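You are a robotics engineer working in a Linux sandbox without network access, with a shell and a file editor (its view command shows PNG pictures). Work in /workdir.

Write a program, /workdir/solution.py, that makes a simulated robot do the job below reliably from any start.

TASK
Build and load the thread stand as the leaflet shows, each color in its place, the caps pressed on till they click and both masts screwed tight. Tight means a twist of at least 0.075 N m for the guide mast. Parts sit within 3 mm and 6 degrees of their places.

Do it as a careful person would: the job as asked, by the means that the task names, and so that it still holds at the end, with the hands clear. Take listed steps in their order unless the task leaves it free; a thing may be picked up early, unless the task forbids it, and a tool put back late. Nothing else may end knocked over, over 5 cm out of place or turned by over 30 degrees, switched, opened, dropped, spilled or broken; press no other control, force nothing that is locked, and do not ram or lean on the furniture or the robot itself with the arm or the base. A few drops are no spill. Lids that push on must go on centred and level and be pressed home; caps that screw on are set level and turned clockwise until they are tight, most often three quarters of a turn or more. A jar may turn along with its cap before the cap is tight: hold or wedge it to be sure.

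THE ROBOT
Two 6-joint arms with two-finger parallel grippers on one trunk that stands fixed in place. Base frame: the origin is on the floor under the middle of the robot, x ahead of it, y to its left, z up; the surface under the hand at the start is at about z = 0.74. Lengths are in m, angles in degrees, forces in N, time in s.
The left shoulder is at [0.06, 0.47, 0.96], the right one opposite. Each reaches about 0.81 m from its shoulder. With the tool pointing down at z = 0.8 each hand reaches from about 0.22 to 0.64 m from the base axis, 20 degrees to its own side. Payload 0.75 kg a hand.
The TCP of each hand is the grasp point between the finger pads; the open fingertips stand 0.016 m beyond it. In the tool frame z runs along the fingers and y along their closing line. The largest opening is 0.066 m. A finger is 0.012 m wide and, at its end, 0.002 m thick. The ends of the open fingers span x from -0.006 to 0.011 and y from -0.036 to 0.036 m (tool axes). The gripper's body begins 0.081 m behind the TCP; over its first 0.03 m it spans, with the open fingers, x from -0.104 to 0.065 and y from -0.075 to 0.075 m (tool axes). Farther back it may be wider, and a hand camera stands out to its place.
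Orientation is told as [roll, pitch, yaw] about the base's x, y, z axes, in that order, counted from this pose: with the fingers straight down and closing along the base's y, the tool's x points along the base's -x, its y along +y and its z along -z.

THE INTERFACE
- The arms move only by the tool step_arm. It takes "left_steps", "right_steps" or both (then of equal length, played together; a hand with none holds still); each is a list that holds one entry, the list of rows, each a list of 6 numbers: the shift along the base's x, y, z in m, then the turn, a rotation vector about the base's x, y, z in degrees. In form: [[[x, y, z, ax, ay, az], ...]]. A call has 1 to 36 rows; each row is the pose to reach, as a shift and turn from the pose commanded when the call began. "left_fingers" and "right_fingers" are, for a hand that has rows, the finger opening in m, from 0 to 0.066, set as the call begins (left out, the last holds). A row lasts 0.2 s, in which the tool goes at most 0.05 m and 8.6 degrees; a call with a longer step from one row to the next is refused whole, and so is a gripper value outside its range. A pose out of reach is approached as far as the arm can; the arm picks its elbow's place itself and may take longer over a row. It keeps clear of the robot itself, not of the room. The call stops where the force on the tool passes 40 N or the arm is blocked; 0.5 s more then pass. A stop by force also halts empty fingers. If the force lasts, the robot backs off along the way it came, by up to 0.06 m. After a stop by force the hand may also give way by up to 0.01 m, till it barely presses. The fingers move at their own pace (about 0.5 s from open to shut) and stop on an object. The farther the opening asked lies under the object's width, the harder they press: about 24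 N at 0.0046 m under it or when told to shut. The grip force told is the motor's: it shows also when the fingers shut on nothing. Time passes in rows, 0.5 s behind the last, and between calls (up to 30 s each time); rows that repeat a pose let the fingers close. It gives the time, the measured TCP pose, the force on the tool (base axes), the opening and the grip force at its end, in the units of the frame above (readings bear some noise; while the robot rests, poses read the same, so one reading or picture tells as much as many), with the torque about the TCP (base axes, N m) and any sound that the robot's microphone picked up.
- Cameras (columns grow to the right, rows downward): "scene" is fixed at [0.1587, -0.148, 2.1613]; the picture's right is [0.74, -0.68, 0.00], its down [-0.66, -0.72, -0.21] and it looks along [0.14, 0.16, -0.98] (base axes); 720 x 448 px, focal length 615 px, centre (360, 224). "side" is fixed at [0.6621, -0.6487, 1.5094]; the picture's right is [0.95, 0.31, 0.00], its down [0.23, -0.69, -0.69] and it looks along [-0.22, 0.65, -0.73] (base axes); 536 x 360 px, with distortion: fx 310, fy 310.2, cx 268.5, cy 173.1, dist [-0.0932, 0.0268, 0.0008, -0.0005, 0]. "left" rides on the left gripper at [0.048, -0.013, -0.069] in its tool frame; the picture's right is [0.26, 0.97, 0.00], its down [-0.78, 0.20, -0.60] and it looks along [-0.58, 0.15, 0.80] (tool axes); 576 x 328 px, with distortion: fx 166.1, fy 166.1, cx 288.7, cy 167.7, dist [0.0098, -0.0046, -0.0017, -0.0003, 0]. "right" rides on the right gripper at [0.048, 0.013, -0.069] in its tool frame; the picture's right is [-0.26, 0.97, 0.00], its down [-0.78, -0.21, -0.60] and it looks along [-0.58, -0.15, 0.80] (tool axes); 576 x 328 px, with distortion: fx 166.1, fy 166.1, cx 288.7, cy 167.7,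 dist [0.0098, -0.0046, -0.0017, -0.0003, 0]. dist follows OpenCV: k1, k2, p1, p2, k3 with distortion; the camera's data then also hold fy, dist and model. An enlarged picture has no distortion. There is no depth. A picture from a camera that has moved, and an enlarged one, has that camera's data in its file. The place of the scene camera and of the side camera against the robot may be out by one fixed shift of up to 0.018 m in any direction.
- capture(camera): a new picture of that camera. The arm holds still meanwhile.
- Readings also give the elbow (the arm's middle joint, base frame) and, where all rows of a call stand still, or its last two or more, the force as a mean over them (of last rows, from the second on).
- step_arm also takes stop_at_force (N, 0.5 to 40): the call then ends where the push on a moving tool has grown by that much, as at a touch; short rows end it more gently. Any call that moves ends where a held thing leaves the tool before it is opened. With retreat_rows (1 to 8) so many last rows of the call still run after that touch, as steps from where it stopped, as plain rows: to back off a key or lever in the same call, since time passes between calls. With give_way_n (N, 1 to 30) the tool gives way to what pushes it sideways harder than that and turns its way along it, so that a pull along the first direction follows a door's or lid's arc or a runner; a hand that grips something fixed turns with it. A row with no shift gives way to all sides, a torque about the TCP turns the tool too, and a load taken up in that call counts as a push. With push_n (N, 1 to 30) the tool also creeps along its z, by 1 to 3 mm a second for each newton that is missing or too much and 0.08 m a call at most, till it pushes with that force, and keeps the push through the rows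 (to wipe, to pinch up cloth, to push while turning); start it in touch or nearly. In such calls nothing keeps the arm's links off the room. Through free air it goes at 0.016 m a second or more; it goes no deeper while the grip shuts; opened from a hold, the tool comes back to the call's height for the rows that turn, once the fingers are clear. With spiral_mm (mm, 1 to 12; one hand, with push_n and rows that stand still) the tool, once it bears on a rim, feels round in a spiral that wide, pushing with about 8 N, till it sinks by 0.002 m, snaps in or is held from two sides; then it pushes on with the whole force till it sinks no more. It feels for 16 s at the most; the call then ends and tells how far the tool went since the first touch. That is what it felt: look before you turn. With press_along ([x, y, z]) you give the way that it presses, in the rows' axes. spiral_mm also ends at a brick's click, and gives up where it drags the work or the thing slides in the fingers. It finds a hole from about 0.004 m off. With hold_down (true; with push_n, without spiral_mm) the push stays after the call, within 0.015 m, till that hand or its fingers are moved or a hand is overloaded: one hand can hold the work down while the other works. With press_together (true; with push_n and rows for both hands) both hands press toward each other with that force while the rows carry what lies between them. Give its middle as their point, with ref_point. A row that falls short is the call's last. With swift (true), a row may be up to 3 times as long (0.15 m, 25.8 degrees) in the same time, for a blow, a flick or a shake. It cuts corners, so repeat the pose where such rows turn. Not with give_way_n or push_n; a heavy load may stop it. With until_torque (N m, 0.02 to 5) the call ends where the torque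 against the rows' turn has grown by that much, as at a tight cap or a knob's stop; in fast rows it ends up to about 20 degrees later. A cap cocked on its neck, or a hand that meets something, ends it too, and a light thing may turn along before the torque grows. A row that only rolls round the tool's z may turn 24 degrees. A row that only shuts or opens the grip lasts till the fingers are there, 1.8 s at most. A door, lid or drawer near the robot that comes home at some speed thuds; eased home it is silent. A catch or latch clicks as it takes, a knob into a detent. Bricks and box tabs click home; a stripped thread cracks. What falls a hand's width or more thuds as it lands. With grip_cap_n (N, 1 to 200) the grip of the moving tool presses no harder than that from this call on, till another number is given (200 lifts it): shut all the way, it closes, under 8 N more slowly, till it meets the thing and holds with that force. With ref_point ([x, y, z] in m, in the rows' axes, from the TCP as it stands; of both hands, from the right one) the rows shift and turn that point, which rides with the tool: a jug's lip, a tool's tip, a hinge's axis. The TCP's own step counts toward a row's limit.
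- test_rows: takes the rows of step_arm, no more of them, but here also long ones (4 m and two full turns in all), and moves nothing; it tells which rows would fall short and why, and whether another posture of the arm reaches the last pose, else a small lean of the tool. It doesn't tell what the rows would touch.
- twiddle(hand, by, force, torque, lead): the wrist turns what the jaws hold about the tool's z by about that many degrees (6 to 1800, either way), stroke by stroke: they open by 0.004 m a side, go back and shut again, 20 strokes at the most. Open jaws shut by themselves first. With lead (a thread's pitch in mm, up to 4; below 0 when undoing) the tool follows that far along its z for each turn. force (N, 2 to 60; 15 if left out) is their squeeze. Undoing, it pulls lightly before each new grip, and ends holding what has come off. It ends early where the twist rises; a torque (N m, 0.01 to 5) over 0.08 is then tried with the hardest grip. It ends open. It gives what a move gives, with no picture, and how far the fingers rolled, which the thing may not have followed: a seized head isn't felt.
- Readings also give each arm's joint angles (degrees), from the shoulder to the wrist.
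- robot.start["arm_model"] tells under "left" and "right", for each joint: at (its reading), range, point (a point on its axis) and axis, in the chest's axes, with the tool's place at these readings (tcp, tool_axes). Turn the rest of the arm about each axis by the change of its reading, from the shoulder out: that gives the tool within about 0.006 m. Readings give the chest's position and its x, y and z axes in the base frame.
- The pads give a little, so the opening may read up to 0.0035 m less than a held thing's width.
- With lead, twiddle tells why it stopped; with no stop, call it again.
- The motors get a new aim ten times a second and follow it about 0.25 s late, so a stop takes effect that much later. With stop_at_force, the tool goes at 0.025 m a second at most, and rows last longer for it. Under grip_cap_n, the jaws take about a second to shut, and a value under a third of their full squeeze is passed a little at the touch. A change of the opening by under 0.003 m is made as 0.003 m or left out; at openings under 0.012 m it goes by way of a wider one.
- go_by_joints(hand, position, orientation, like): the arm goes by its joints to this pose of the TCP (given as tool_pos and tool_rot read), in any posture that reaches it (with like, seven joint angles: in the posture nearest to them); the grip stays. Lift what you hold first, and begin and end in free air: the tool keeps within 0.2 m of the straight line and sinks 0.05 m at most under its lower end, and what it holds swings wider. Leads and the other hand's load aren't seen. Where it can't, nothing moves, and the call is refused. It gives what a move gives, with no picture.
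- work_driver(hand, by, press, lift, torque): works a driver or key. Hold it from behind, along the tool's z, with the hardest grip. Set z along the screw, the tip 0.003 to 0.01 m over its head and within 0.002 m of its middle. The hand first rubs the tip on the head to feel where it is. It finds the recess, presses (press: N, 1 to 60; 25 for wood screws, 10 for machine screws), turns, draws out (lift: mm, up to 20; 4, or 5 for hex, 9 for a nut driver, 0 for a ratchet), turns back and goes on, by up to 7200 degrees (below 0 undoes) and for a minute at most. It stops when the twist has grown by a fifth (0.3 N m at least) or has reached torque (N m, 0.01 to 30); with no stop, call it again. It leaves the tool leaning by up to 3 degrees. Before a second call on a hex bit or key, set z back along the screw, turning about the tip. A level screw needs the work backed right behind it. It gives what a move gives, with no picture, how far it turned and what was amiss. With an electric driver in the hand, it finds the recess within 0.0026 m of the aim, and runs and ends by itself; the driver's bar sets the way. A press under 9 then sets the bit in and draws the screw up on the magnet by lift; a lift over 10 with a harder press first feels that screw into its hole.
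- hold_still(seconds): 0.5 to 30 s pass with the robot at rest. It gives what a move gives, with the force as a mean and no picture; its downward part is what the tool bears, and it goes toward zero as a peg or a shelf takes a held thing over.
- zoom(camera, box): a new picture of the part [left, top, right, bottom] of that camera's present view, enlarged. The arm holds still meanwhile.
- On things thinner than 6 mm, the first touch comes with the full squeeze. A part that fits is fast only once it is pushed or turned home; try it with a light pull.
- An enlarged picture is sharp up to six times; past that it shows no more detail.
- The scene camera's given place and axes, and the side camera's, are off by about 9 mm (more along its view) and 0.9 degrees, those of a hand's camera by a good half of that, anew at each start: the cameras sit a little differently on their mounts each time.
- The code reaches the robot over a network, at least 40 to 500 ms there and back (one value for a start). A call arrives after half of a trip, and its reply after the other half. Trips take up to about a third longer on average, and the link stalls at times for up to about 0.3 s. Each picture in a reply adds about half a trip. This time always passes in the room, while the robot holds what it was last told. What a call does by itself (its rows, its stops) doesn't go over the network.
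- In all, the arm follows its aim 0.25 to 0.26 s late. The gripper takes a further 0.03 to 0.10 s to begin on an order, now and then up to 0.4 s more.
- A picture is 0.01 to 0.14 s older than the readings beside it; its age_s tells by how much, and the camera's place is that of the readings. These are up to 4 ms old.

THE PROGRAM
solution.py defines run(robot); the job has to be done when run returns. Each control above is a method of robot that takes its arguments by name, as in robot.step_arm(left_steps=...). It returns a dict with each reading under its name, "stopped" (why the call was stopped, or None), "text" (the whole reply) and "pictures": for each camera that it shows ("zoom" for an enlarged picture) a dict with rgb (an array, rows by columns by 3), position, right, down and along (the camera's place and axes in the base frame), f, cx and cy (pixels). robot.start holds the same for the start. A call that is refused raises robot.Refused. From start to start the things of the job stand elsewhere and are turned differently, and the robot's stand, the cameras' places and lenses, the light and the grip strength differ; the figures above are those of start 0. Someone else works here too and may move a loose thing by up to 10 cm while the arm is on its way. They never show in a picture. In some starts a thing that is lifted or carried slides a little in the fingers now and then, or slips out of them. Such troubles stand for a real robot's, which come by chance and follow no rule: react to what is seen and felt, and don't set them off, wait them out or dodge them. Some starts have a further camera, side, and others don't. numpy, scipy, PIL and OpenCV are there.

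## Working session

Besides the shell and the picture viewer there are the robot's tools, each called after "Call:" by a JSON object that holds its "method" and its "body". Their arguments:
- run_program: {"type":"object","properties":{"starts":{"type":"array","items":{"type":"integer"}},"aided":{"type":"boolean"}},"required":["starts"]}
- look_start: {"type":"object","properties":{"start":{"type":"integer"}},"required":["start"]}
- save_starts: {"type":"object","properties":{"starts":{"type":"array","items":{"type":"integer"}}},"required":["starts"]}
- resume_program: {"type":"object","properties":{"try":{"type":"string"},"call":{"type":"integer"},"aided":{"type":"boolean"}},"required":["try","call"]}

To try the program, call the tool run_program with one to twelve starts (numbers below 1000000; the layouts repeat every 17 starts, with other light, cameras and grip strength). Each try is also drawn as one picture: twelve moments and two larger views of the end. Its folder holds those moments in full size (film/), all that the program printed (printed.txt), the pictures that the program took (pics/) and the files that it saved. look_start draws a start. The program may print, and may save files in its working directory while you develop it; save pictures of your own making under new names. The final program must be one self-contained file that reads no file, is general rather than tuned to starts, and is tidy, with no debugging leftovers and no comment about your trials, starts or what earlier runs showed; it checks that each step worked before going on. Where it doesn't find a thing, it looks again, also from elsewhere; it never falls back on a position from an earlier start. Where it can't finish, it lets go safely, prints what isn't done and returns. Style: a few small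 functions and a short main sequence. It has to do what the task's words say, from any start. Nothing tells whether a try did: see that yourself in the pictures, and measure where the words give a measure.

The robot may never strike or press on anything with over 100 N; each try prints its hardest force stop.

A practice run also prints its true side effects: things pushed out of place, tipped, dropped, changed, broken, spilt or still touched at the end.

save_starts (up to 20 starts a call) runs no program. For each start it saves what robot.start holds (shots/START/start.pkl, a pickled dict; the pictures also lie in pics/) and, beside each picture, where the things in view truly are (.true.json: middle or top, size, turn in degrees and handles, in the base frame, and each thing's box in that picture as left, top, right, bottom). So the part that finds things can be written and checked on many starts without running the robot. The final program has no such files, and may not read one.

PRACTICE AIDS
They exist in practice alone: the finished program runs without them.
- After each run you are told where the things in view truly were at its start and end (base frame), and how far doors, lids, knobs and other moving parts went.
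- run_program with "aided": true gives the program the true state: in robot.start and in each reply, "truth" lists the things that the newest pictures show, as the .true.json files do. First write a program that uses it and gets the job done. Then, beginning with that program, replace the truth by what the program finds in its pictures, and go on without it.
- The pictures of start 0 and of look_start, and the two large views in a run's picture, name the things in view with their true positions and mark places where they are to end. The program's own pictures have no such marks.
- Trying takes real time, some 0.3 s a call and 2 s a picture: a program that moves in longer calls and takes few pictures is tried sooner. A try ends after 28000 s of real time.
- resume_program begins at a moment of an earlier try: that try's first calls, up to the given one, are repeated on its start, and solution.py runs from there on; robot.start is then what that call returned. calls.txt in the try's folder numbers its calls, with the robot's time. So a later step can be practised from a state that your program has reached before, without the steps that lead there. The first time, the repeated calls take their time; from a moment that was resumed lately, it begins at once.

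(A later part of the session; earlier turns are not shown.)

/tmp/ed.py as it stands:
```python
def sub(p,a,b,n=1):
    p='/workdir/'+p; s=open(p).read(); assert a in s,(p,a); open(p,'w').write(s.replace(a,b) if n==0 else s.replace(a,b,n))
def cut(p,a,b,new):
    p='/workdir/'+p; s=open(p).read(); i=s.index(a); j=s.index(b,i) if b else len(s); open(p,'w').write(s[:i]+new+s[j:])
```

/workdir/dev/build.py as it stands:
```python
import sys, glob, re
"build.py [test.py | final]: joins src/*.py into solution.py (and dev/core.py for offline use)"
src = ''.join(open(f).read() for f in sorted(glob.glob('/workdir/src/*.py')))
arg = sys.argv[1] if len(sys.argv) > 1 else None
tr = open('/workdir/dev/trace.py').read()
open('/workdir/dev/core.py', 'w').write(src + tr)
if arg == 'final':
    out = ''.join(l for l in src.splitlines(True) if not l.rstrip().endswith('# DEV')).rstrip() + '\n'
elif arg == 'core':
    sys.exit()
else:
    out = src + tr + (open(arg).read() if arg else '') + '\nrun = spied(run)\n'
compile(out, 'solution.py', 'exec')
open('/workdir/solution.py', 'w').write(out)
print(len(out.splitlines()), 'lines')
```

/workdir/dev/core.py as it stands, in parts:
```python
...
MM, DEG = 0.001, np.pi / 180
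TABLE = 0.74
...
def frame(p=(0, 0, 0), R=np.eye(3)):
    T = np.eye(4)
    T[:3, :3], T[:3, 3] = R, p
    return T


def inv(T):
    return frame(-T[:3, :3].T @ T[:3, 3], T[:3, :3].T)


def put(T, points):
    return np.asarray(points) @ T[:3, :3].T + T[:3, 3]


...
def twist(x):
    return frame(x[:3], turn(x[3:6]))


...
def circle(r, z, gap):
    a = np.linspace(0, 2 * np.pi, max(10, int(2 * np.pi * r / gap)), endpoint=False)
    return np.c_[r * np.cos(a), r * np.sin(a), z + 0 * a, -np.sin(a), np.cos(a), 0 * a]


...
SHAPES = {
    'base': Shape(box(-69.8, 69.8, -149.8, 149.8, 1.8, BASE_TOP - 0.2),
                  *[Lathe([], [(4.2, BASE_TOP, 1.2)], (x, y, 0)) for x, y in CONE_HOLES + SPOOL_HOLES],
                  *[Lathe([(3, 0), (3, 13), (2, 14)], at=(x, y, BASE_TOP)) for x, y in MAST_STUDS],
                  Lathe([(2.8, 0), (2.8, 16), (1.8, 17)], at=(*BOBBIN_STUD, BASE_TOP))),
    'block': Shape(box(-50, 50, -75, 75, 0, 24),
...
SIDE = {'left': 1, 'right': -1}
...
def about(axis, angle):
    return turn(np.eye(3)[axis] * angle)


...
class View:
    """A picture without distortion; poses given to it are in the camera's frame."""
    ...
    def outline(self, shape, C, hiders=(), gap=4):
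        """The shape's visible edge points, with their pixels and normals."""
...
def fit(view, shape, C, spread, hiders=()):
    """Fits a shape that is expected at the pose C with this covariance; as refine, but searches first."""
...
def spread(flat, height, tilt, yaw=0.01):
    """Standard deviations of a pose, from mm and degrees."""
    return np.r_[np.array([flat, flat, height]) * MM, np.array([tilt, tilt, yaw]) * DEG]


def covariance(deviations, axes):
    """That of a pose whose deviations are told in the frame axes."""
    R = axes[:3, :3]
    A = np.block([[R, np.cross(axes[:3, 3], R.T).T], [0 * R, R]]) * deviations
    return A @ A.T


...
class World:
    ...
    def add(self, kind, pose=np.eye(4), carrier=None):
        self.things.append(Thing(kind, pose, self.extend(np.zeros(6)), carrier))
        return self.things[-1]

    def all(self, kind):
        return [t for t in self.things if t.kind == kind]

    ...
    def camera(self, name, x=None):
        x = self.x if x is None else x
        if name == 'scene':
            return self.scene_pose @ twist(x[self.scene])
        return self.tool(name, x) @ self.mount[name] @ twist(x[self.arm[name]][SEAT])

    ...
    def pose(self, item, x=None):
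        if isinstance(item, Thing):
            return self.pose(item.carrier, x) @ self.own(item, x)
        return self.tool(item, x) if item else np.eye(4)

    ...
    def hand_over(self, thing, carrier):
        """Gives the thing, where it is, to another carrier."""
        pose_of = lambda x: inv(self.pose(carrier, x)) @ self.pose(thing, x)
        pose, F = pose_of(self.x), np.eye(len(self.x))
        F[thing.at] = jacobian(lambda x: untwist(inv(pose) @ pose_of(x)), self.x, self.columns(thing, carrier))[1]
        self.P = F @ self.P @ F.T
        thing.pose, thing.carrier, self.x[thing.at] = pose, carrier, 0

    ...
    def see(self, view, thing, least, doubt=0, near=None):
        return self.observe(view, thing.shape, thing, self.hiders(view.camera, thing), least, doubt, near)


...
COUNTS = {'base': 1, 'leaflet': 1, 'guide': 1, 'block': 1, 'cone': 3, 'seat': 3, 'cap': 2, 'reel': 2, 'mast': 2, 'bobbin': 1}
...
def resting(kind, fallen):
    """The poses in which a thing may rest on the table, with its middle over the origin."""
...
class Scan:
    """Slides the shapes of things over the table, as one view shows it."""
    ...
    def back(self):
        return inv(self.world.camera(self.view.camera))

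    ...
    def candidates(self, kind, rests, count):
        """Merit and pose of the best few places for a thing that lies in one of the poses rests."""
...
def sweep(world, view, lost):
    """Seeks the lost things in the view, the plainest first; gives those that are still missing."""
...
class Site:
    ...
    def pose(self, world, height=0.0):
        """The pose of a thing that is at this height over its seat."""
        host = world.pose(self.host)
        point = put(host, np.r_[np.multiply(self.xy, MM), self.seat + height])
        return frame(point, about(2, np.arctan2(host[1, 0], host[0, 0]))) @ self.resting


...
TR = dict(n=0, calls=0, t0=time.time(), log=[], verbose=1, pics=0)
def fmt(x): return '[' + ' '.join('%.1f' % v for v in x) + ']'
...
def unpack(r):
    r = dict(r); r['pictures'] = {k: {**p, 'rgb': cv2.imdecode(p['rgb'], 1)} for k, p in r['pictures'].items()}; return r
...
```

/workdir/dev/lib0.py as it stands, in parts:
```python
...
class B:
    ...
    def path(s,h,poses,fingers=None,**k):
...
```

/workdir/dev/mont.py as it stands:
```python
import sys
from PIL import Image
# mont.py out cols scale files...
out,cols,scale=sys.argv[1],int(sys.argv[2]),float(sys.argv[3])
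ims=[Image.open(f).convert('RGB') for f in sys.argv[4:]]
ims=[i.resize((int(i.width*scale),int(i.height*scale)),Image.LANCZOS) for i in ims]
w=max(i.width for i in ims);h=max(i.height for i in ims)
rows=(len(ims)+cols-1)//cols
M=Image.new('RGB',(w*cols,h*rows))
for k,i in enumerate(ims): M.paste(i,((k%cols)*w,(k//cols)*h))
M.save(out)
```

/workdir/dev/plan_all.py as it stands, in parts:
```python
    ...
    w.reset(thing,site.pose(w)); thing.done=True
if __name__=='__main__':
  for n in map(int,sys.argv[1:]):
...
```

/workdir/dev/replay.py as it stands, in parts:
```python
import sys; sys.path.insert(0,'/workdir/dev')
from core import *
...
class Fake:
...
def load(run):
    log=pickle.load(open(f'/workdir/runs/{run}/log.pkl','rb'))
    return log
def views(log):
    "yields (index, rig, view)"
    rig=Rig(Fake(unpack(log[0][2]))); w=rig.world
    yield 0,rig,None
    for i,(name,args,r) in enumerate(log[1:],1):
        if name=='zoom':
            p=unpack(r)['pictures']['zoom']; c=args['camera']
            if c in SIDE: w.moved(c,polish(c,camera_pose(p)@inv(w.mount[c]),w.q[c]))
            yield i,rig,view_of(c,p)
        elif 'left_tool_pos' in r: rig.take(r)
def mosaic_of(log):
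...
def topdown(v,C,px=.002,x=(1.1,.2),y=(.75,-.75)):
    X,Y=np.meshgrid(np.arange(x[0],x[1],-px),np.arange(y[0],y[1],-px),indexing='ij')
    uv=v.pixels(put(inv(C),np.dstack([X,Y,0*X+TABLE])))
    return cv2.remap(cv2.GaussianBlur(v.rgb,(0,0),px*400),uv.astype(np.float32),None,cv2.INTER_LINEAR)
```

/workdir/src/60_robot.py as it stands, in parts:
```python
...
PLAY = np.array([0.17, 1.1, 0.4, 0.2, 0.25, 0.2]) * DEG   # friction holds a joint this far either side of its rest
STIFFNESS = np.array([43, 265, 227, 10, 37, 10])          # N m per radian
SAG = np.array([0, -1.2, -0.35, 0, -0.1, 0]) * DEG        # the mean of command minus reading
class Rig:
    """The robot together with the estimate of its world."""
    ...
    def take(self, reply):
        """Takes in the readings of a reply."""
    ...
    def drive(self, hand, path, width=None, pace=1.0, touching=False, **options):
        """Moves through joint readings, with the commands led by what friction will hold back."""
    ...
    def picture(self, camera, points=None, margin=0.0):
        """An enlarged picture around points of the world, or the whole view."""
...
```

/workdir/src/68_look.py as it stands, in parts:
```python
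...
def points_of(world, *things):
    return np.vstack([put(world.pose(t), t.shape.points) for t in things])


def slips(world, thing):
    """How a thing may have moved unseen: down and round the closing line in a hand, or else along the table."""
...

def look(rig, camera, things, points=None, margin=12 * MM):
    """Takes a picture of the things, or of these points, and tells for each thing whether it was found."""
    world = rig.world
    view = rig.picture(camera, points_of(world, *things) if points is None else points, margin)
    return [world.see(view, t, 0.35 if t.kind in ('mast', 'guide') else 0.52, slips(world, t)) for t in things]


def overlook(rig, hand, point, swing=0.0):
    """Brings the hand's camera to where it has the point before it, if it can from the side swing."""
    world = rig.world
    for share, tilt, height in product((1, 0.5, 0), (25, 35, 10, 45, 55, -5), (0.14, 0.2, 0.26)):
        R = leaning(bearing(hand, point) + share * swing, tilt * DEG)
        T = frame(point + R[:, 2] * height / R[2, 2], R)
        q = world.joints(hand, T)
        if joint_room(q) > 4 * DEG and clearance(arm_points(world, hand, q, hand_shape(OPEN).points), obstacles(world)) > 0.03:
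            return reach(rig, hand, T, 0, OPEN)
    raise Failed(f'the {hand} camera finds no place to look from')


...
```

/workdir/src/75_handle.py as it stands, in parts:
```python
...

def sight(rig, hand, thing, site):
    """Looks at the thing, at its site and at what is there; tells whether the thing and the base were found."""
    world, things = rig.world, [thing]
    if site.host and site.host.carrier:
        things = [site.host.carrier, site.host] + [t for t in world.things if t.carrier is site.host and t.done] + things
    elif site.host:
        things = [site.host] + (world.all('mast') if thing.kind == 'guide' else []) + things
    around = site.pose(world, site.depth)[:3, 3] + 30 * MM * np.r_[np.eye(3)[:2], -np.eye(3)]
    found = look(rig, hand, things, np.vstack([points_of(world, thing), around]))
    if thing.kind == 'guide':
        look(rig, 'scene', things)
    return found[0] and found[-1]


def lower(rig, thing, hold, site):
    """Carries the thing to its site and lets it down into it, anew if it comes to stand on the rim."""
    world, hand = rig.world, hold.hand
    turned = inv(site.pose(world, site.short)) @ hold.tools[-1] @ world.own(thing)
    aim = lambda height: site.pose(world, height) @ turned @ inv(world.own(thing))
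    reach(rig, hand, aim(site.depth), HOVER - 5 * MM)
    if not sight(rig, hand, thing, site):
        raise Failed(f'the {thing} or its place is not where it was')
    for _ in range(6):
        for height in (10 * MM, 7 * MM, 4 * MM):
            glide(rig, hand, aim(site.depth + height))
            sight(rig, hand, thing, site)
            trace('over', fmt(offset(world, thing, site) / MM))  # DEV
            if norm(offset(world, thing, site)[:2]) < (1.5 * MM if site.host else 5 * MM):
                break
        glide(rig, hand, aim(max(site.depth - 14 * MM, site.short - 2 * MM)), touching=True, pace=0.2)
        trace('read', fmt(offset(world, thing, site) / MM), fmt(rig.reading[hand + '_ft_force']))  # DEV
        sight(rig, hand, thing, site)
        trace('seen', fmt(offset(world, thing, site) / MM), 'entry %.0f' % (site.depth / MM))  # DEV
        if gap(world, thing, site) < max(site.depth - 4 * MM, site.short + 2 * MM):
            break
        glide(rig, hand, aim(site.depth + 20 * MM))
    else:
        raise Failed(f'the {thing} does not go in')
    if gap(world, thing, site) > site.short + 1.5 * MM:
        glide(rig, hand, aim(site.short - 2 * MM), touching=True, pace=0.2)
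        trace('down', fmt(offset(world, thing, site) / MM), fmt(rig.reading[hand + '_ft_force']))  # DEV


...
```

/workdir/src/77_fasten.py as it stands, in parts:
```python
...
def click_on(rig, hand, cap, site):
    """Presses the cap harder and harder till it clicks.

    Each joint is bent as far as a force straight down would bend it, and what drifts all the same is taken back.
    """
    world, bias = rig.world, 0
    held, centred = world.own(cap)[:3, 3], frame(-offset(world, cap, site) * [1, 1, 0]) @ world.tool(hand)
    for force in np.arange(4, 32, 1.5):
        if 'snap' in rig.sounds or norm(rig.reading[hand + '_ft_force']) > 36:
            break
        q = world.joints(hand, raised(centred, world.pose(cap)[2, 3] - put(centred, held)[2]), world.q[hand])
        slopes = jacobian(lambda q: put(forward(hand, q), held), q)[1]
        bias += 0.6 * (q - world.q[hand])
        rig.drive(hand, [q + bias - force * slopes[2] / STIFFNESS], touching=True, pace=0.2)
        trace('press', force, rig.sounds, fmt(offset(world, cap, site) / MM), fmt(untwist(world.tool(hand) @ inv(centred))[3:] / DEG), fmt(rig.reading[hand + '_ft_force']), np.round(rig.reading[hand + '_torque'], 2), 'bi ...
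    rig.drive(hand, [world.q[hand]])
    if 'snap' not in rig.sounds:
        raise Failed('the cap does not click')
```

```bash
cd /workdir; grep -v "   see" runs/036_start45/trace.txt | cut -c1-220
```

```text
/workdir/runs/033_start45/ck_385.pkl
#0 == leg cap right cost 0.4 goal held t610
#4 over [1.1 -0.3 21.6]
#5 read [-1.8 1.9 2.2] [1.3 1.7 4.3]
#6 seen [-1.6 1.6 1.9] entry 11
#7 press 4.0  [-0.9 -0.8 -0.2] [-0.1 0.3 0.0] [5.6 10.1 9.0] [ 0.26 -0.2  -0.02] bias [-0.15 -0.04  0.09  0.17 -0.05 -0.26] slack [-0.26  1.51  0.79 -0.04  0.9  -0.1 ]
#8 press 5.5  [0.1 -2.8 -0.4] [-0.2 0.2 -0.3] [4.8 8.1 12.0] [-0.02  0.16 -0.02] bias [-0.11  0.01  0.06 -0.13 -0.25 -0.02] slack [-0.16  2.17  0.53 -0.12  0.95 -0.09]
#9 press 7.0  [-2.0 -2.1 -0.5] [-0.3 0.2 0.4] [-1.9 -2.8 11.6] [ 0.3  -0.18  0.01] bias [-0.04  0.19 -0.22 -0.06 -0.34 -0.18] slack [ 0.16  2.66  0.29 -0.25  1.09  0.38]
#10 press 8.5  [-1.0 0.3 -0.3] [-0.1 0.0 0.2] [-6.8 -10.4 11.8] [ 0.12 -0.13  0.02] bias [-0.02  0.43 -0.57 -0.37 -0.46  0.29] slack [ 0.06  2.77 -0.12 -0.44  1.29  0.57]
#11 press 10.0  [0.5 -1.7 -0.7] [-0.3 0.3 -0.6] [1.5 4.2 15.4] [ 0.19 -0.19  0.04] bias [-0.07  0.45 -0.57 -0.38 -0.54  0.34] slack [-0.18  2.97  0.89 -0.07  1.17 -0.22]
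#12 press 11.5  [-1.3 -0.9 -0.8] [-0.6 0.1 0.2] [1.8 1.6 17.4] [ 0.28 -0.14  0.  ] bias [-0.04  0.48 -0.53 -0.18 -0.86 -0.1 ] slack [ 0.02  3.23  1.13  0.51  0.95 -0.38]
#13 TEXT ['heard: snap']
#13 press 13.0 snap [-0.6 -1.5 -1.6] [-0.1 0.5 0.1] [4.9 8.9 19.2] [-0.3   0.13 -0.03] bias [-0.11  0.51 -0.46 -0.   -1.28 -0.13] slack [-0.08  3.52  1.1  -0.61  1.2   0.53]
#17 left cap [-0.5 0.5 -0.2] tilt [0.0 -0.1]
#17 == leg cap right cost 1.2 goal  t626
#22 at [-0.4 -0.7 -0.9]
#23 grip cap 15.1
#25 == leg cap right cost 0.7 goal held t642
#29 over [1.0 -0.3 20.8]
#30 read [0.2 0.8 0.6] [2.6 1.7 5.5]
#31 seen [0.4 0.8 0.4] entry 11
#32 press 4.0  [0.0 -0.2 -0.3] [-0.3 -0.2 0.3] [5.2 7.4 11.2] [ 0.14 -0.04 -0.06] bias [-0.02 -0.09  0.16  0.01 -0.07 -0.02] slack [-0.31  1.38  0.94  0.11  0.51 -0.28]
#33 press 5.5  [-0.5 -0.7 -0.5] [-0.2 -0.1 0.3] [7.8 7.3 12.0] [0.01 0.01 0.03] bias [-0.09 -0.11  0.21  0.28 -0.16 -0.05] slack [-0.3   1.71  0.9   0.44  0.58 -0.12]
#34 press 7.0  [-1.3 -1.8 -0.7] [-0.2 0.3 -0.3] [-1.6 -1.1 13.1] [ 0.16 -0.24  0.06] bias [-0.11 -0.05  0.12  0.38 -0.18  0.03] slack [-0.24  2.02  0.87  0.31  0.39 -0.02]
#35 press 8.5  [-0.8 -1.3 -0.6] [-0.1 0.1 0.2] [6.5 7.2 17.0] [-0.26  0.2   0.  ] bias [-0.09  0.04 -0.01  0.37 -0.39 -0.12] slack [-0.19  2.34  0.77  0.13  0.65  0.03]
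#36 press 10.0  [-1.6 -1.5 -0.8] [-0.3 0.1 0.4] [-3.1 -3.1 15.5] [ 0.23 -0.18 -0.01] bias [-0.05  0.15 -0.2   0.29 -0.37  0.1 ] slack [ 0.06  2.63  0.68 -0.13  0.62  0.52]
#37 press 11.5  [-1.2 -1.9 -0.8] [-0.2 0.2 -0.3] [-1.4 0.4 15.2] [ 0.21 -0.15  0.01] bias [-0.08  0.28 -0.4   0.38 -0.48  0.24] slack [-0.24  2.95  0.61  0.28  0.64  0.07]
#38 press 13.0  [-1.4 -1.8 -0.9] [-0.2 0.3 0.1] [-5.5 -2.7 17.9] [-0.01  0.01 -0.01] bias [-0.07  0.4  -0.6   0.46 -0.58  0.02] slack [-0.15  3.24  0.53 -0.04  0.66  0.16]
#39 press 14.5  [-1.4 -1.0 -1.0] [-0.6 -0.1 0.3] [-4.9 -3.5 18.4] [ 0.2  -0.13  0.01] bias [-0.02  0.53 -0.8   0.32 -0.7   0.24] slack [-0.08  3.4   0.73  0.24  0.48  0.12]
#40 press 16.0  [-0.6 -0.8 -1.0] [-0.4 0.1 0.2] [0.6 2.0 21.9] [-0.32  0.24  0.08] bias [-0.15  0.57 -0.83  0.72 -0.95  0.06] slack [-0.38  3.57  0.92  0.56  0.41 -0.18]
#41 TEXT ['heard: snap']
#41 press 17.5 snap [0.3 -1.5 -1.4] [-0.1 0.2 -0.3] [0.6 0.1 22.5] [-0.3   0.23  0.03] bias [-0.19  0.57 -0.8   0.85 -1.16  0.05] slack [-0.19  3.73  1.01  0.32  0.51 -0.2 ]
#45 left cap [-0.1 -0.4 -0.4] tilt [-0.2 -0.4]
```

```bash
cd /workdir; grep -n "Trying" runs/033_start50/trace.txt runs/033_start55/trace.txt | cut -c1-150; awk '/leg guide/{f=1} f' runs/033_start55/trace.txt | cut -c1-130 | head -90
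```

```text
runs/033_start50/trace.txt:313:Trying again, as the left wrist could not be turned over.
runs/033_start50/trace.txt:431:Trying again, as the left wrist could not be turned over.
runs/033_start50/trace.txt:481:Trying again, as the right wrist could not be turned over.
runs/033_start50/trace.txt:575:Trying again, as the bobbin does not sit in its place.
runs/033_start50/trace.txt:690:Trying again, as the left wrist could not be turned over.
runs/033_start55/trace.txt:204:Trying again, as the left wrist could not be turned over.
runs/033_start55/trace.txt:712:Trying again, as the guide does not sit in its place.
#676 == leg guide left cost 7.0 goal  t1227
   see 403 #679 l guide n224 sh 0.86 sur 1.3 d[0.8 -0.2 -0.8] r[-0.0 -0.1 0.1]
   see 404 #681 l guide n248 sh 0.78 sur 1.0 d[0.3 -0.5 -0.3] r[-0.1 -0.1 -0.1]
#682 at [2.5 -2.0 1.7]
#683 grip guide 22.0
   see 405 #685 l guide n276 sh 0.77 sur 1.9 d[1.0 0.1 0.4] r[-0.2 1.4 0.8]
#685 == leg guide left cost 4.3 goal held t1245
   see 406 #687 l base n49 sh 0.77 sur 1.5 d[-0.4 -5.3 0.9] r[0.0 0.1 0.2]
   see 407 #687 l mast n0 sh 0.00 sur 0.0 d[0.0 0.0 0.0] r[0.0 0.0 0.0]
   see 408 #687 l mast n0 sh 0.00 sur 0.0 d[0.0 0.0 0.0] r[0.0 0.0 0.0]
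   see 409 #687 l guide n273 sh 0.75 sur 0.8 d[-0.1 -0.4 -0.3] r[0.2 0.2 0.1]
   see 410 #688 s base n109 sh 0.86 sur 0.4 d[0.3 0.4 1.0] r[0.0 0.0 0.1]
   see 411 #688 s mast n110 sh 0.74 sur 0.5 d[-0.2 -0.6 -0.4] r[0.3 -0.2 0.0]
   see 412 #688 s mast n28 sh 0.67 sur 0.3 d[-0.1 -0.0 -0.2] r[0.3 0.4 -0.0]
   see 413 #688 s guide n148 sh 0.98 sur 2.1 d[-0.1 3.0 0.8] r[0.8 0.4 -0.1] MOVED 7
   see 414 #690 l base n51 sh 0.81 sur 1.9 d[0.2 -3.5 1.7] r[0.1 0.1 0.0]
   see 415 #690 l mast n0 sh 0.00 sur 0.0 d[0.0 0.0 0.0] r[0.0 0.0 0.0]
   see 416 #690 l mast n36 sh 0.84 sur 1.1 d[-0.0 0.0 2.1] r[-0.1 -0.5 0.0]
   see 417 #690 l guide n273 sh 0.75 sur 1.3 d[-0.2 -1.6 -0.2] r[-0.6 0.0 0.1]
   see 418 #691 s base n117 sh 0.88 sur 0.4 d[0.2 -0.2 1.0] r[-0.0 0.0 0.0]
   see 419 #691 s mast n79 sh 0.80 sur 0.3 d[-0.1 -0.4 -0.8] r[0.2 -0.2 0.0]
   see 420 #691 s mast n18 sh 0.30 sur 1.5 d[-0.5 0.6 0.3] r[-0.9 -1.0 0.0]
   see 421 #691 s guide n152 sh 0.96 sur 1.1 d[0.0 0.3 -0.6] r[0.5 0.3 -0.0]
#691 over [0.7 -1.0 25.8]
#692 read [1.1 -0.3 2.9] [1.9 1.5 6.4]
   see 422 #693 l base n55 sh 0.83 sur 1.9 d[-0.5 -3.2 1.5] r[0.1 0.1 0.2]
   see 423 #693 l mast n16 sh 0.56 sur 1.0 d[0.0 0.1 1.1] r[-0.5 -1.5 0.0] MOVED 11
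   see 424 #693 l mast n37 sh 0.73 sur 0.7 d[-0.2 0.3 0.7] r[0.2 -0.3 0.0]
   see 425 #693 l guide n251 sh 0.84 sur 1.1 d[-0.0 -2.0 -0.3] r[0.1 -0.1 -0.0]
   see 426 #694 s base n122 sh 0.90 sur 0.4 d[0.2 -0.2 1.2] r[-0.0 0.0 0.0]
   see 427 #694 s mast n89 sh 0.77 sur 0.9 d[-0.1 -0.4 -1.6] r[1.2 1.2 -0.0] MOVED 10
   see 428 #694 s mast n4 sh 0.00 sur 4.4 d[-2.3 -0.4 0.6] r[-0.1 -3.2 0.0] MOVED 8
   see 429 #694 s guide n142 sh 0.98 sur 1.0 d[-0.0 0.2 0.1] r[0.7 0.2 -0.0]
#694 seen [0.5 -0.8 2.9] entry 14
#695 down [1.2 -0.7 1.7] [5.4 -0.4 11.0]
   see 430 #698 l base n60 sh 0.82 sur 1.4 d[0.7 -2.9 1.2] r[0.1 0.1 -0.1]
   see 431 #698 l mast n18 sh 0.47 sur 0.8 d[0.0 0.1 0.8] r[-0.5 -1.4 0.0]
   see 432 #698 l mast n38 sh 0.63 sur 0.8 d[-0.2 0.4 0.3] r[0.1 -0.3 0.0]
   see 433 #698 l guide n212 sh 0.91 sur 3.7 d[0.6 -2.1 2.4] r[-0.1 -1.6 -0.2] MOVED 16
   see 434 #699 s base n121 sh 0.88 sur 0.3 d[0.2 -0.2 1.1] r[-0.0 0.0 0.0]
   see 435 #699 s mast n101 sh 0.70 sur 0.4 d[-0.2 -0.7 -1.7] r[0.1 0.1 -0.0]
   see 436 #699 s mast n22 sh 0.22 sur 0.2 d[0.0 -0.0 0.0] r[-0.1 0.3 -0.0]
   see 437 #699 s guide n160 sh 0.76 sur 1.4 d[-0.6 1.0 1.1] r[0.7 -1.7 -0.1]
#699 left guide [0.3 -0.6 2.7] tilt [-2.1 0.0]
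Trying again, as the guide does not sit in its place.
   see 438 #710 s base n206 sh 0.93 sur 0.9 d[0.5 -0.5 2.3] r[-0.1 0.1 0.1]
   see 439 #710 s leaflet n284 sh 0.86 sur 8.9 d[15.4 -4.3 -32.2] r[-0.2 -0.4 -0.1] MOVED 117
   see 440 #710 s block n146 sh 0.71 sur 1.4 d[1.1 -2.8 -5.8] r[0.0 0.0 -0.1]
#710 scan leaflet |129,100,101,98
   see 441 #710 s leaflet n283 sh 0.68 sur 0.6 d[1.1 0.3 -2.1] r[-0.1 -0.2 -0.5]
#710 == leg guide right cost 0.5 goal  t1268
   see 442 #712 r guide n197 sh 0.99 sur 2.1 d[0.0 -0.8 -2.2] r[-0.3 0.2 -0.3]
   see 443 #714 r guide n224 sh 0.92 sur 2.2 d[0.1 -0.4 -0.5] r[-0.1 -2.6 -0.2] MOVED 6
#715 at [1.9 -0.3 2.7]
#716 grip guide 22.0
   see 444 #718 r guide n245 sh 0.77 sur 3.4 d[-0.5 -0.2 -0.3] r[0.5 -2.8 0.1]
#718 == leg guide right cost 0.3 goal held t1283
   see 445 #720 r base n13 sh 1.00 sur 0.1 d[-0.0 -0.5 0.0] r[-0.0 -0.0 0.1]
   see 446 #720 r mast n0 sh 0.00 sur 0.0 d[0.0 0.0 0.0] r[0.0 0.0 0.0]
   see 447 #720 r mast n19 sh 0.96 sur 0.8 d[0.1 -0.5 -0.4] r[-0.7 -0.2 -0.0]
   see 448 #720 r guide n245 sh 0.78 sur 1.2 d[-0.1 -0.1 0.1] r[0.2 -0.5 0.0]
   see 449 #721 s base n145 sh 0.92 sur 0.9 d[0.7 -0.7 2.7] r[-0.0 0.1 0.0]
   see 450 #721 s mast n49 sh 0.76 sur 0.3 d[-0.0 -0.4 -0.9] r[-0.1 -0.3 0.0]
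   see 451 #721 s mast n126 sh 0.86 sur 0.7 d[0.0 -0.5 -2.0] r[-0.1 0.4 -0.0]
   see 452 #721 s guide n128 sh 0.88 sur 1.2 d[0.2 1.0 2.6] r[0.4 0.2 -0.1]
   see 453 #723 r base n18 sh 1.00 sur 0.1 d[-0.1 -0.1 0.0] r[-0.0 0.0 -0.1]
   see 454 #723 r mast n0 sh 0.00 sur 0.0 d[0.0 0.0 0.0] r[0.0 0.0 0.0]
   see 455 #723 r mast n4 sh 0.00 sur 0.0 d[0.0 0.0 0.0] r[0.0 0.0 0.0]
   see 456 #723 r guide n248 sh 0.80 sur 0.9 d[-0.0 -0.1 0.1] r[0.1 -0.3 0.0]
   see 457 #724 s base n169 sh 0.92 sur 0.8 d[0.5 -0.6 2.3] r[-0.0 0.1 0.1]
   see 458 #724 s mast n16 sh 0.53 sur 0.1 d[-0.0 -0.1 -0.1] r[-0.2 0.2 -0.0]
   see 459 #724 s mast n82 sh 0.93 sur 0.8 d[-0.1 -0.4 -2.4] r[0.8 -0.1 -0.0]
   see 460 #724 s guide n134 sh 0.90 sur 0.7 d[0.1 0.5 0.2] r[-0.1 0.1 -0.0]
#724 over [0.2 0.6 17.2]
#725 read [1.1 0.3 1.2] [4.7 3.3 12.5]
   see 461 #726 r base n34 sh 1.00 sur 0.3 d[-0.2 -0.3 0.2] r[-0.0 0.0 -0.1]
   see 462 #726 r mast n0 sh 0.00 sur 0.0 d[0.0 0.0 0.0] r[0.0 0.0 0.0]
   see 463 #726 r mast n8 sh 0.00 sur 2.2 d[-0.0 -0.1 -4.0] r[0.6 -2.0 0.0]
   see 464 #726 r guide n233 sh 0.85 sur 0.9 d[0.1 0.3 0.3] r[-0.1 -0.2 0.0]
   see 465 #727 s base n159 sh 0.93 sur 0.8 d[0.6 -0.6 2.4] r[-0.0 0.1 0.1]
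   see 466 #727 s mast n6 sh 0.00 sur 0.0 d[0.0 0.0 0.0] r[0.0 0.0 0.0]
   see 467 #727 s mast n99 sh 0.92 sur 0.5 d[-0.1 -0.4 -1.9] r[0.1 0.2 -0.0]
   see 468 #727 s guide n124 sh 0.95 sur 0.5 d[-0.0 0.3 0.9] r[-0.2 0.1 -0.0]
#727 seen [1.1 0.2 1.2] entry 14
   see 469 #730 r base n58 sh 0.85 sur 0.2 d[0.1 0.5 0.1] r[0.0 -0.0 -0.1]
   see 470 #730 r mast n0 sh 0.00 sur 0.0 d[0.0 0.0 0.0] r[0.0 0.0 0.0]
   see 471 #730 r mast n19 sh 0.48 sur 1.5 d[0.0 -0.2 -2.0] r[0.4 -2.1 0.0] MOVED 17
   see 472 #730 r guide n211 sh 0.96 sur 1.5 d[0.6 0.7 0.5] r[0.0 0.0 -0.1]
   see 473 #731 s base n176 sh 0.92 sur 0.8 d[0.5 -0.6 2.3] r[-0.0 0.1 0.1]
   see 474 #731 s mast n22 sh 0.61 sur 0.3 d[0.1 -0.2 -0.3] r[-0.3 -0.2 0.0]
```

```bash
cd /workdir; ls dev; cat > /tmp/e2.py <<'E'
exec(open('/tmp/ed.py').read())
sub('src/77_fasten.py','''    rig.drive(hand, [world.q[hand]])
    if 'snap' not in''','''    rig.drive(hand, [world.q[hand]])
    world.hand_over(cap, site.host)
    if 'snap' not in''')
sub('src/60_robot.py','np.array([43, 265, 227, 10, 37, 10])          #','np.array([43, 265, 227, 10, 60, 10])          #')
cut('src/68_look.py','def look(rig','def overlook','''def find(world, view, thing, still=False):
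    """Whether the thing shows where it should, or where it may have slipped to; in a hand, that may be far."""
    least = 0.35 if thing.kind in ('mast', 'guide') else 0.52
    return any(world.see(view, thing, least, size ** 2 * slips(world, thing))
               for size in ([0] if still else [1, 4] if thing.carrier in SIDE else [1]))


def look(rig, camera, things, points=None, margin=12 * MM, still=None):
    """Takes a picture of the things, or of these points, and tells for each thing whether it was found."""
    view = rig.picture(camera, points_of(rig.world, *things) if points is None else points, margin)
    return [find(rig.world, view, thing, thing is still) for thing in things]


''')
cut('src/75_handle.py','def sight(rig','def lower','''def sight(rig, hand, thing, site):
    """Looks at the whole base, then closely at the thing, its site and what is there; tells if both were found."""
    world, host = rig.world, site.host
    if not host:
        return look(rig, hand, [thing])[0]
    base = host.carrier or host
    if thing.kind == 'guide':
        return any([all(look(rig, camera, [base, *world.all('mast'), thing])[::3]) for camera in (hand, 'scene')])
    stack = [host] + [t for t in world.things if t.carrier is host and t.done] if host.carrier else []
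    around = site.pose(world, site.depth)[:3, 3] + 30 * MM * np.r_[np.eye(3)[:2], -np.eye(3)]
    found = look(rig, hand, [base]) + look(rig, hand, [base, *stack, thing], np.vstack([points_of(world, thing), around]), still=base)
    return any(found[:-1]) and found[-1]


''')
E
python /tmp/e2.py; python dev/build.py core; cat dev/sweep_all.py 2>/dev/null | head -40
```

```text
build.py
bundle.py
ck.py
core.py
dims.py
layout0.pkl
layout1.pkl
layout10.pkl
layout11.pkl
layout12.pkl
layout13.pkl
layout14.pkl
layout15.pkl
layout16.pkl
layout2.pkl
layout3.pkl
layout4.pkl
layout5.pkl
layout6.pkl
layout7.pkl
layout8.pkl
layout9.pkl
lib0.py
maps.py
mont.py
pics.py
plan_all.py
replay.py
t_cap.py
t_close.py
t_collect.py
t_jit.py
t_mast.py
t_pin.py
t_prep.py
t_reach.py
t_swing.py
t_torque.py
trace.py
vis0.py
```

```bash
cd /workdir; cat > /tmp/s48.py <<'E'
import sys; sys.path.insert(0,'/workdir/dev')
from replay import *
core.TR['draw']=0
log=load('033_start48')
rig=Rig(Fake(unpack(log[0][2]))); w=rig.world
for n,a,r in log[1:3]: rig.take(r)
v,C=mosaic_of(log)
scan=Scan(v,w)
cv2.imwrite('/tmp/odd.jpg',scan.odd*3)
shape=SHAPES['mast']
for merit,pose in scan.candidates('mast',resting('mast',False),12):
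    near = covariance(spread(3,3, 1, 1.5), inv(pose) @ frame(put(pose, shape.middle)))
    part = v.around(put(scan.back() @ pose, shape.points))
    x, _, share = fit(part, shape, scan.back() @ pose, near, ())
    print('%.2f %.2f'%(merit,share),put(pose,shape.middle),pose[:3,2],fmt(x[:3]/MM))
E
python /tmp/s48.py
```

```text
0.83 0.54 [ 0.52 -0.59  0.75] [ 1.   -0.05 -0.06] [1.0 1.5 1.1]
0.73 0.39 [ 0.57 -0.59  0.75] [-1.    0.01 -0.06] [4.4 -2.0 -1.8]
0.71 0.48 [ 0.84 -0.4   0.75] [-0.23  0.97 -0.06] [-0.5 0.3 -6.7]
0.70 0.38 [ 0.37 -0.44  0.75] [-0.99  0.14 -0.06] [2.5 -6.4 0.2]
0.68 0.41 [ 0.79 -0.14  0.75] [ 0.2  -0.98 -0.06] [2.2 -3.6 3.0]
0.68 0.23 [ 0.7  -0.07  0.75] [-0.11 -0.99 -0.06] [-0.5 7.5 -1.0]
0.67 0.47 [ 0.84 -0.36  0.75] [-0.23  0.97 -0.06] [0.8 2.4 2.2]
0.67 0.38 [ 0.69 -0.18  0.75] [ 0.16  0.99 -0.06] [0.2 -1.3 0.2]
0.67 0.45 [ 0.9  -0.12  0.75] [ 0.2  -0.98 -0.06] [1.3 -2.1 -2.1]
0.66 0.29 [ 0.31 -0.35  0.75] [-0.19  0.98 -0.06] [-0.1 -0.1 -1.5]
0.65 0.26 [ 0.4  -0.44  0.75] [-1.    0.05 -0.06] [-0.9 -5.7 2.3]
0.65 0.30 [ 0.57 -0.23  0.75] [-0.02  1.   -0.06] [-0.3 -3.4 0.2]
```

View /tmp/odd.jpg

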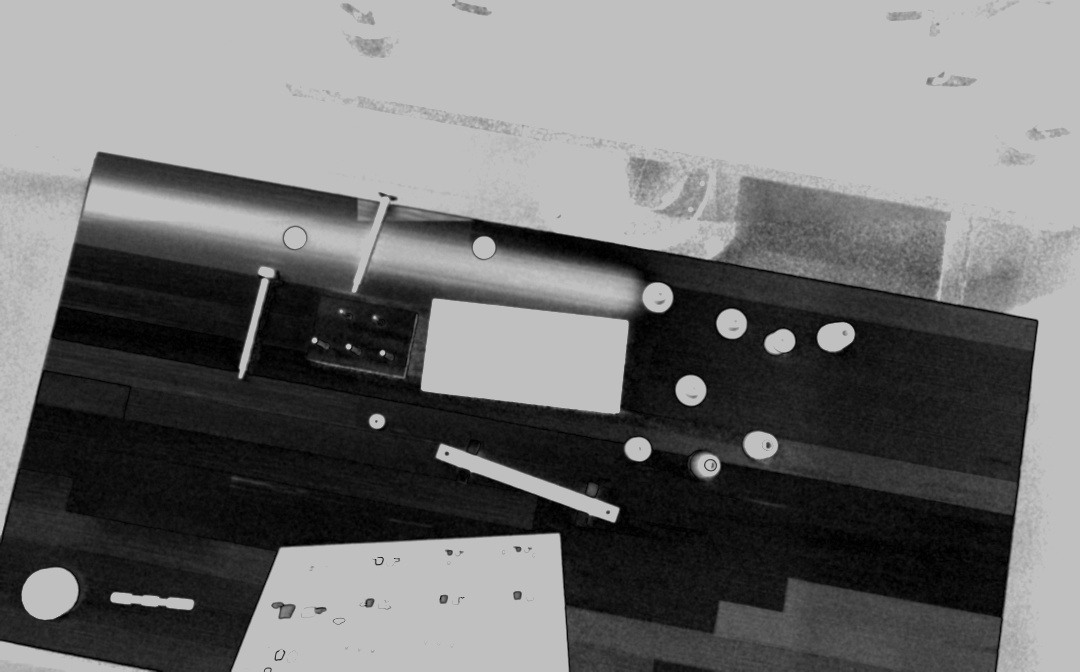

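```bash
cd /workdir; cat >> /tmp/s48.py <<'E'
ims=[]
for mid,yaw,tilt,z in (((.52,-.59),-3,93.5,None),((.36,-.44),-7,93.5,None),((.36,-.44),-7,90,.747)):
    R=about(2,yaw*DEG)@about(1,tilt*DEG)
    pose=frame([*(np.array(mid)-(R@shape.middle)[:2]), TABLE-(shape.points@R[2]).min() if z is None else z],R)
    near = covariance(spread(8,3, 1, 2.5), inv(pose) @ frame(put(pose, shape.middle)))
    part = v.around(put(scan.back() @ pose, shape.points))
    x, _, share = fit(part, shape, scan.back() @ pose, near, ())
    print(share,fmt(x[:3]/MM),fmt(x[3:]/DEG),put(pose@twist(x),shape.middle))
    im=cv2.resize(part.rgb,None,fx=3,fy=3,interpolation=cv2.INTER_CUBIC); im0=im.copy()
    for p in part.outline(shape,scan.back()@pose@twist(x),(),4)[1]: cv2.circle(im,tuple(int(c*3+1) for c in p),1,(0,255,0),-1)
    ims+=[cv2.resize(im0,(400,760)),cv2.resize(im,(400,760))]
cv2.imwrite('/tmp/m.jpg',np.hstack(ims[:2]+ims[2:4]+ims[5:])[...,::-1])
E
python /tmp/s48.py | tail -3
```

```text
0.5275548341932005 [0.4 -0.5 3.2] [0.1 0.1 0.0] [ 0.52 -0.59  0.75]
0.41652147478020424 [0.6 5.6 -0.4] [-0.3 -0.6 -0.0] [ 0.36 -0.43  0.75]
0.41584119348387366 [-0.3 3.4 -1.8] [-0.9 0.2 -0.0] [ 0.36 -0.44  0.75]
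```

View /tmp/m.jpg

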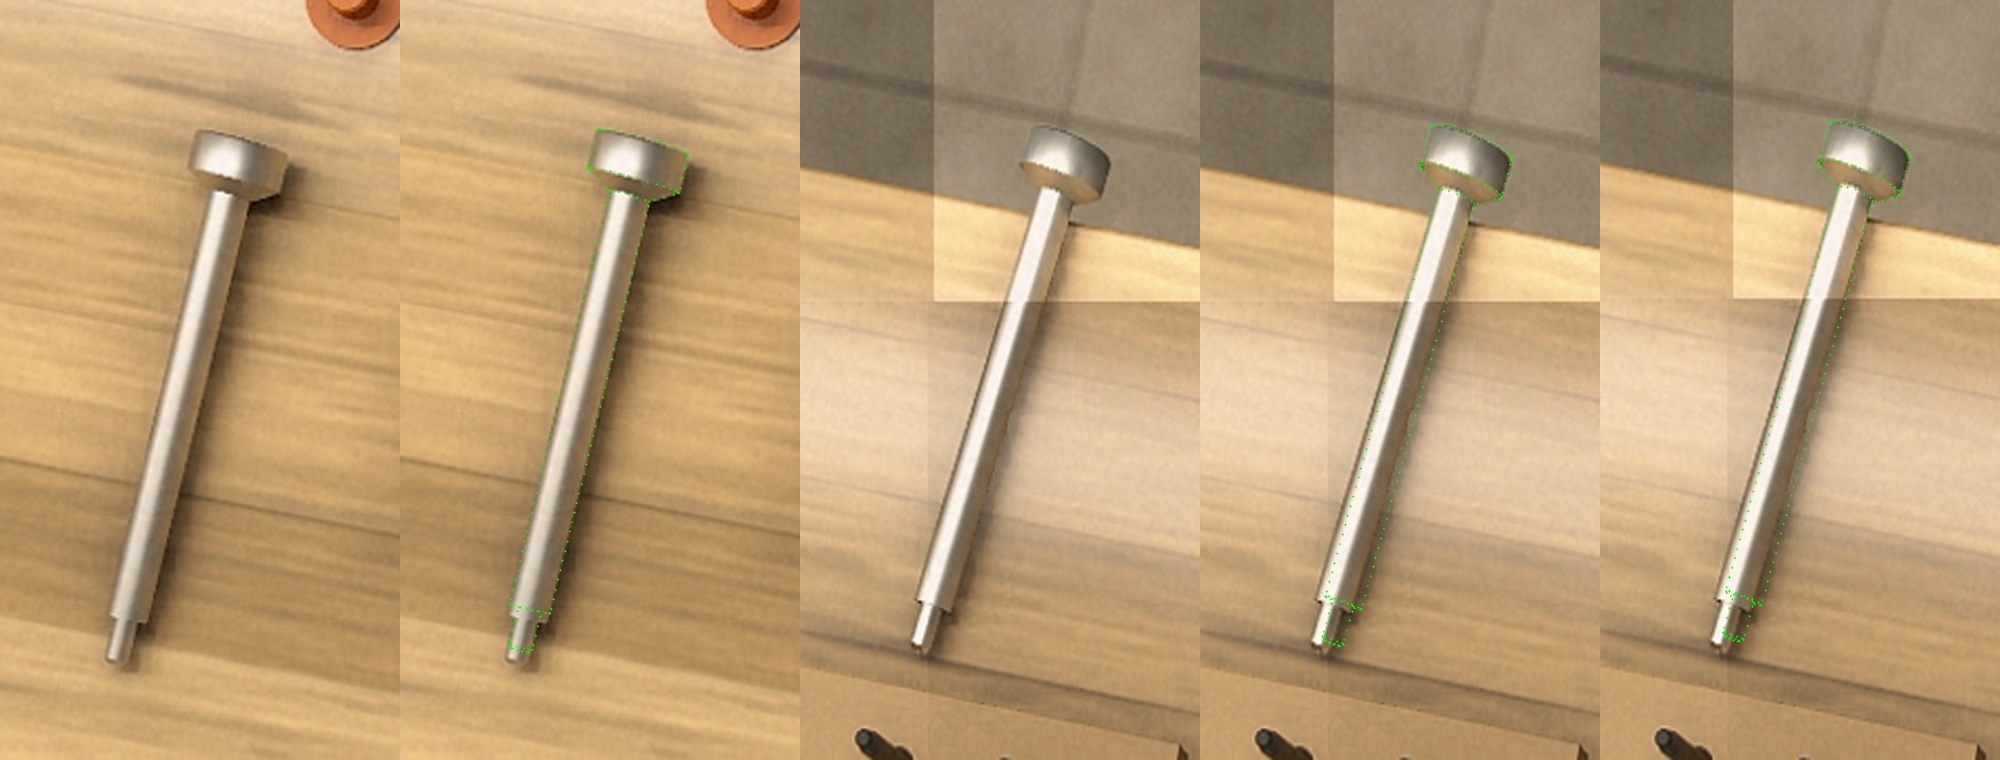

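```bash
cd /workdir; cat > dev/sweep_all.py <<'E'
"first sweep on every saved mosaic; keeps the state just before the masts are sought"
import sys, glob, os; sys.path.insert(0,'/workdir/dev')
from replay import *
core.TR['draw']=0
import io, contextlib
def first(run):
    log=load(run)
    rig=Rig(Fake(unpack(log[0][2]))); w=rig.world
    for n,a,r in log[1:]:
        if n=='zoom' and a['camera']=='scene': break
        if 'left_tool_pos' in r: rig.take(r)
    v,C=mosaic_of(log)
    return rig,v
if __name__=='__main__':
    os.makedirs('/tmp/sw',exist_ok=True)
    for run in sys.argv[1:]:
        rig,v=first(run); w=rig.world
        out=io.StringIO(); t0=time.process_time()
        with contextlib.redirect_stdout(out):
            lost=sweep(w,v,[w.add(k,frame([0,0,-1])) for k,c in COUNTS.items() for _ in range(c)])
        print(run,'lost',[str(t) for t in lost],'%.0fs'%(time.process_time()-t0),' '.join(l.split('scan')[1].strip().replace(' |',':') for l in out.getvalue().splitlines() if 'scan' in l and ('mast' in l or 'block' in l)),flush=True)
        pickle.dump([(t.kind,w.pose(t),inv(w.camera('scene'))@w.pose(t)) for t in w.things if t not in lost],open(f'/tmp/sw/{run}.pkl','wb'))
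        im=v.rgb.copy()
        for t in w.things:
            if t not in lost:
                for p in v.outline(t.shape,inv(w.camera('scene'))@w.pose(t),(),4)[1]: cv2.circle(im,tuple(int(c) for c in p),2,(0,255,0),-1)
        cv2.imwrite(f'/tmp/sw/{run}.jpg',topdown(View('scene',im,v.f,v.centre),w.camera('scene'),px=.002,x=(.9,.2),y=(.7,-.7))[...,::-1])
E
R=$(ls runs | grep "^011\|^012\|^029\|^033"); export OMP_NUM_THREADS=1 OPENBLAS_NUM_THREADS=1; echo $R | xargs -n 15 -P 2 python dev/sweep_all.py 2>&1 | sort
```

```text
011_start17 lost [] 14s block:114,68,70,60 mast:105,112,75,83,76,73 block:112,67,68,70 mast:106,113,74,84,80,80
011_start18 lost [] 14s block:98,64,55,54 mast:121,98,84,75,78,78 block:100,65,64,51 mast:98,85,79,70
011_start19 lost [] 14s block:93,60,60,48 mast:117,94,68,69,68,68 block:92,59,64,61 mast:94,69,68,69
011_start20 lost [] 11s block:112,69,68,64 mast:129,120,91,80,78,79 block:111,78,69,77
011_start21 lost [] 13s block:110,80,80,61 mast:108,109,77,72,71,71 block:109,82,79,59 mast:109,111,77,70,69,71
011_start22 lost [] 15s block:110,76,62,61 mast:120,109,83,82,82,79 block:111,79,76,62 mast:108,77,82,71
011_start23 lost [] 16s block:109,81,76,81 mast:105,113,91,85,83,80 block:110,66,73,75 mast:105,112,70,75,76,76
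011_start24 lost [] 13s block:113,69,68,72 mast:118,101,97,94,91,88 block:112,81,67,66 mast:101,78,79,79
011_start25 lost [] 15s block:112,81,70,48 mast:123,114,87,77,72,72 block:113,82,69,64 mast:114,89,79,71
012_start26 lost [] 14s block:117,80,72,70 mast:116,108,85,86,81,77 mast:108,85,85,81
012_start27 lost [] 13s block:101,67,57,58 mast:103,104,88,90,84,78 block:99,66,57,58 mast:102,105,93,78,75,76
012_start28 lost [] 14s block:108,67,72,62 mast:107,110,92,81,81,78 block:112,68,72,61 mast:107,111,92,80,74,81
012_start29 lost [] 13s block:117,69,66,64 mast:115,94,93,81,71,75 mast:103,92,81,75
012_start30 lost [] 15s block:100,70,72,57 mast:118,111,74,73,72,71 block:100,69,58,63 mast:111,70,72,72
012_start31 lost [] 14s block:104,77,75,68 mast:121,111,104,95,90,75 block:101,78,69,63 mast:111,74,74,76
012_start32 lost [] 14s block:104,71,70,69 mast:116,110,83,78,66,70 block:109,71,64,59 mast:110,83,70,69
012_start33 lost [] 13s block:101,72,69,65 mast:122,115,98,76,73,71 block:101,101,74,70 mast:108,97,70,74
029_start34 lost [] 13s block:93,68,63,63 mast:120,114,84,75,70,67 block:92,63,65,65 mast:114,74,70,68
029_start35 lost [] 15s block:102,66,71,63 mast:120,103,72,74,77,66 block:100,66,62,69 mast:103,72,75,77
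029_start39 lost [] 13s block:104,76,55,57 mast:109,111,77,76,81,81 block:100,76,70,71 mast:112,111,77,81,79,79
029_start41 lost [] 12s block:110,70,65,60 mast:121,94,93,80,78,78 block:107,64,78,70 mast:95,80,71,73
033_start45 lost [] 10s block:127,81,79,78 mast:118,123,93,91,82,77
033_start47 lost [] 13s block:101,71,69,59 mast:107,107,72,70,70,67 block:101,70,69,69 mast:108,107,70,66,61,72
033_start48 lost [] 17s block:93,105,74,70 mast:110,94,96,85,78,80 block:105,72,73,79 mast:111,93,86,91,81,72
033_start50 lost [] 14s block:94,78,75,64 mast:121,97,115,87,75,69 block:95,68,73,68 mast:116,105,80,76
033_start51 lost [] 15s block:92,68,50,62 mast:107,104,89,73,80,79 block:97,49,64,49 mast:106,102,90,81,70,71
033_start55 lost [] 14s block:103,73,72,55 mast:106,111,84,81,72,72 block:105,74,72,53 mast:108,111,82,73,71,72
033_start56 lost [] 14s block:108,75,55,74 mast:108,104,78,77,71,73 block:111,74,77,55 mast:104,102,79,71,72,69
033_start60 lost [] 15s block:100,73,70,49 mast:124,108,106,88,86,80 block:99,72,52,51 mast:107,86,80,77
```

```bash
cd /workdir; python dev/mont.py /tmp/m.jpg 4 0.7 $(ls /tmp/sw/*.jpg | head -16);  python dev/mont.py /tmp/m2.jpg 4 0.7 $(ls /tmp/sw/*.jpg | tail -13)
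```

```text
(no output)
```

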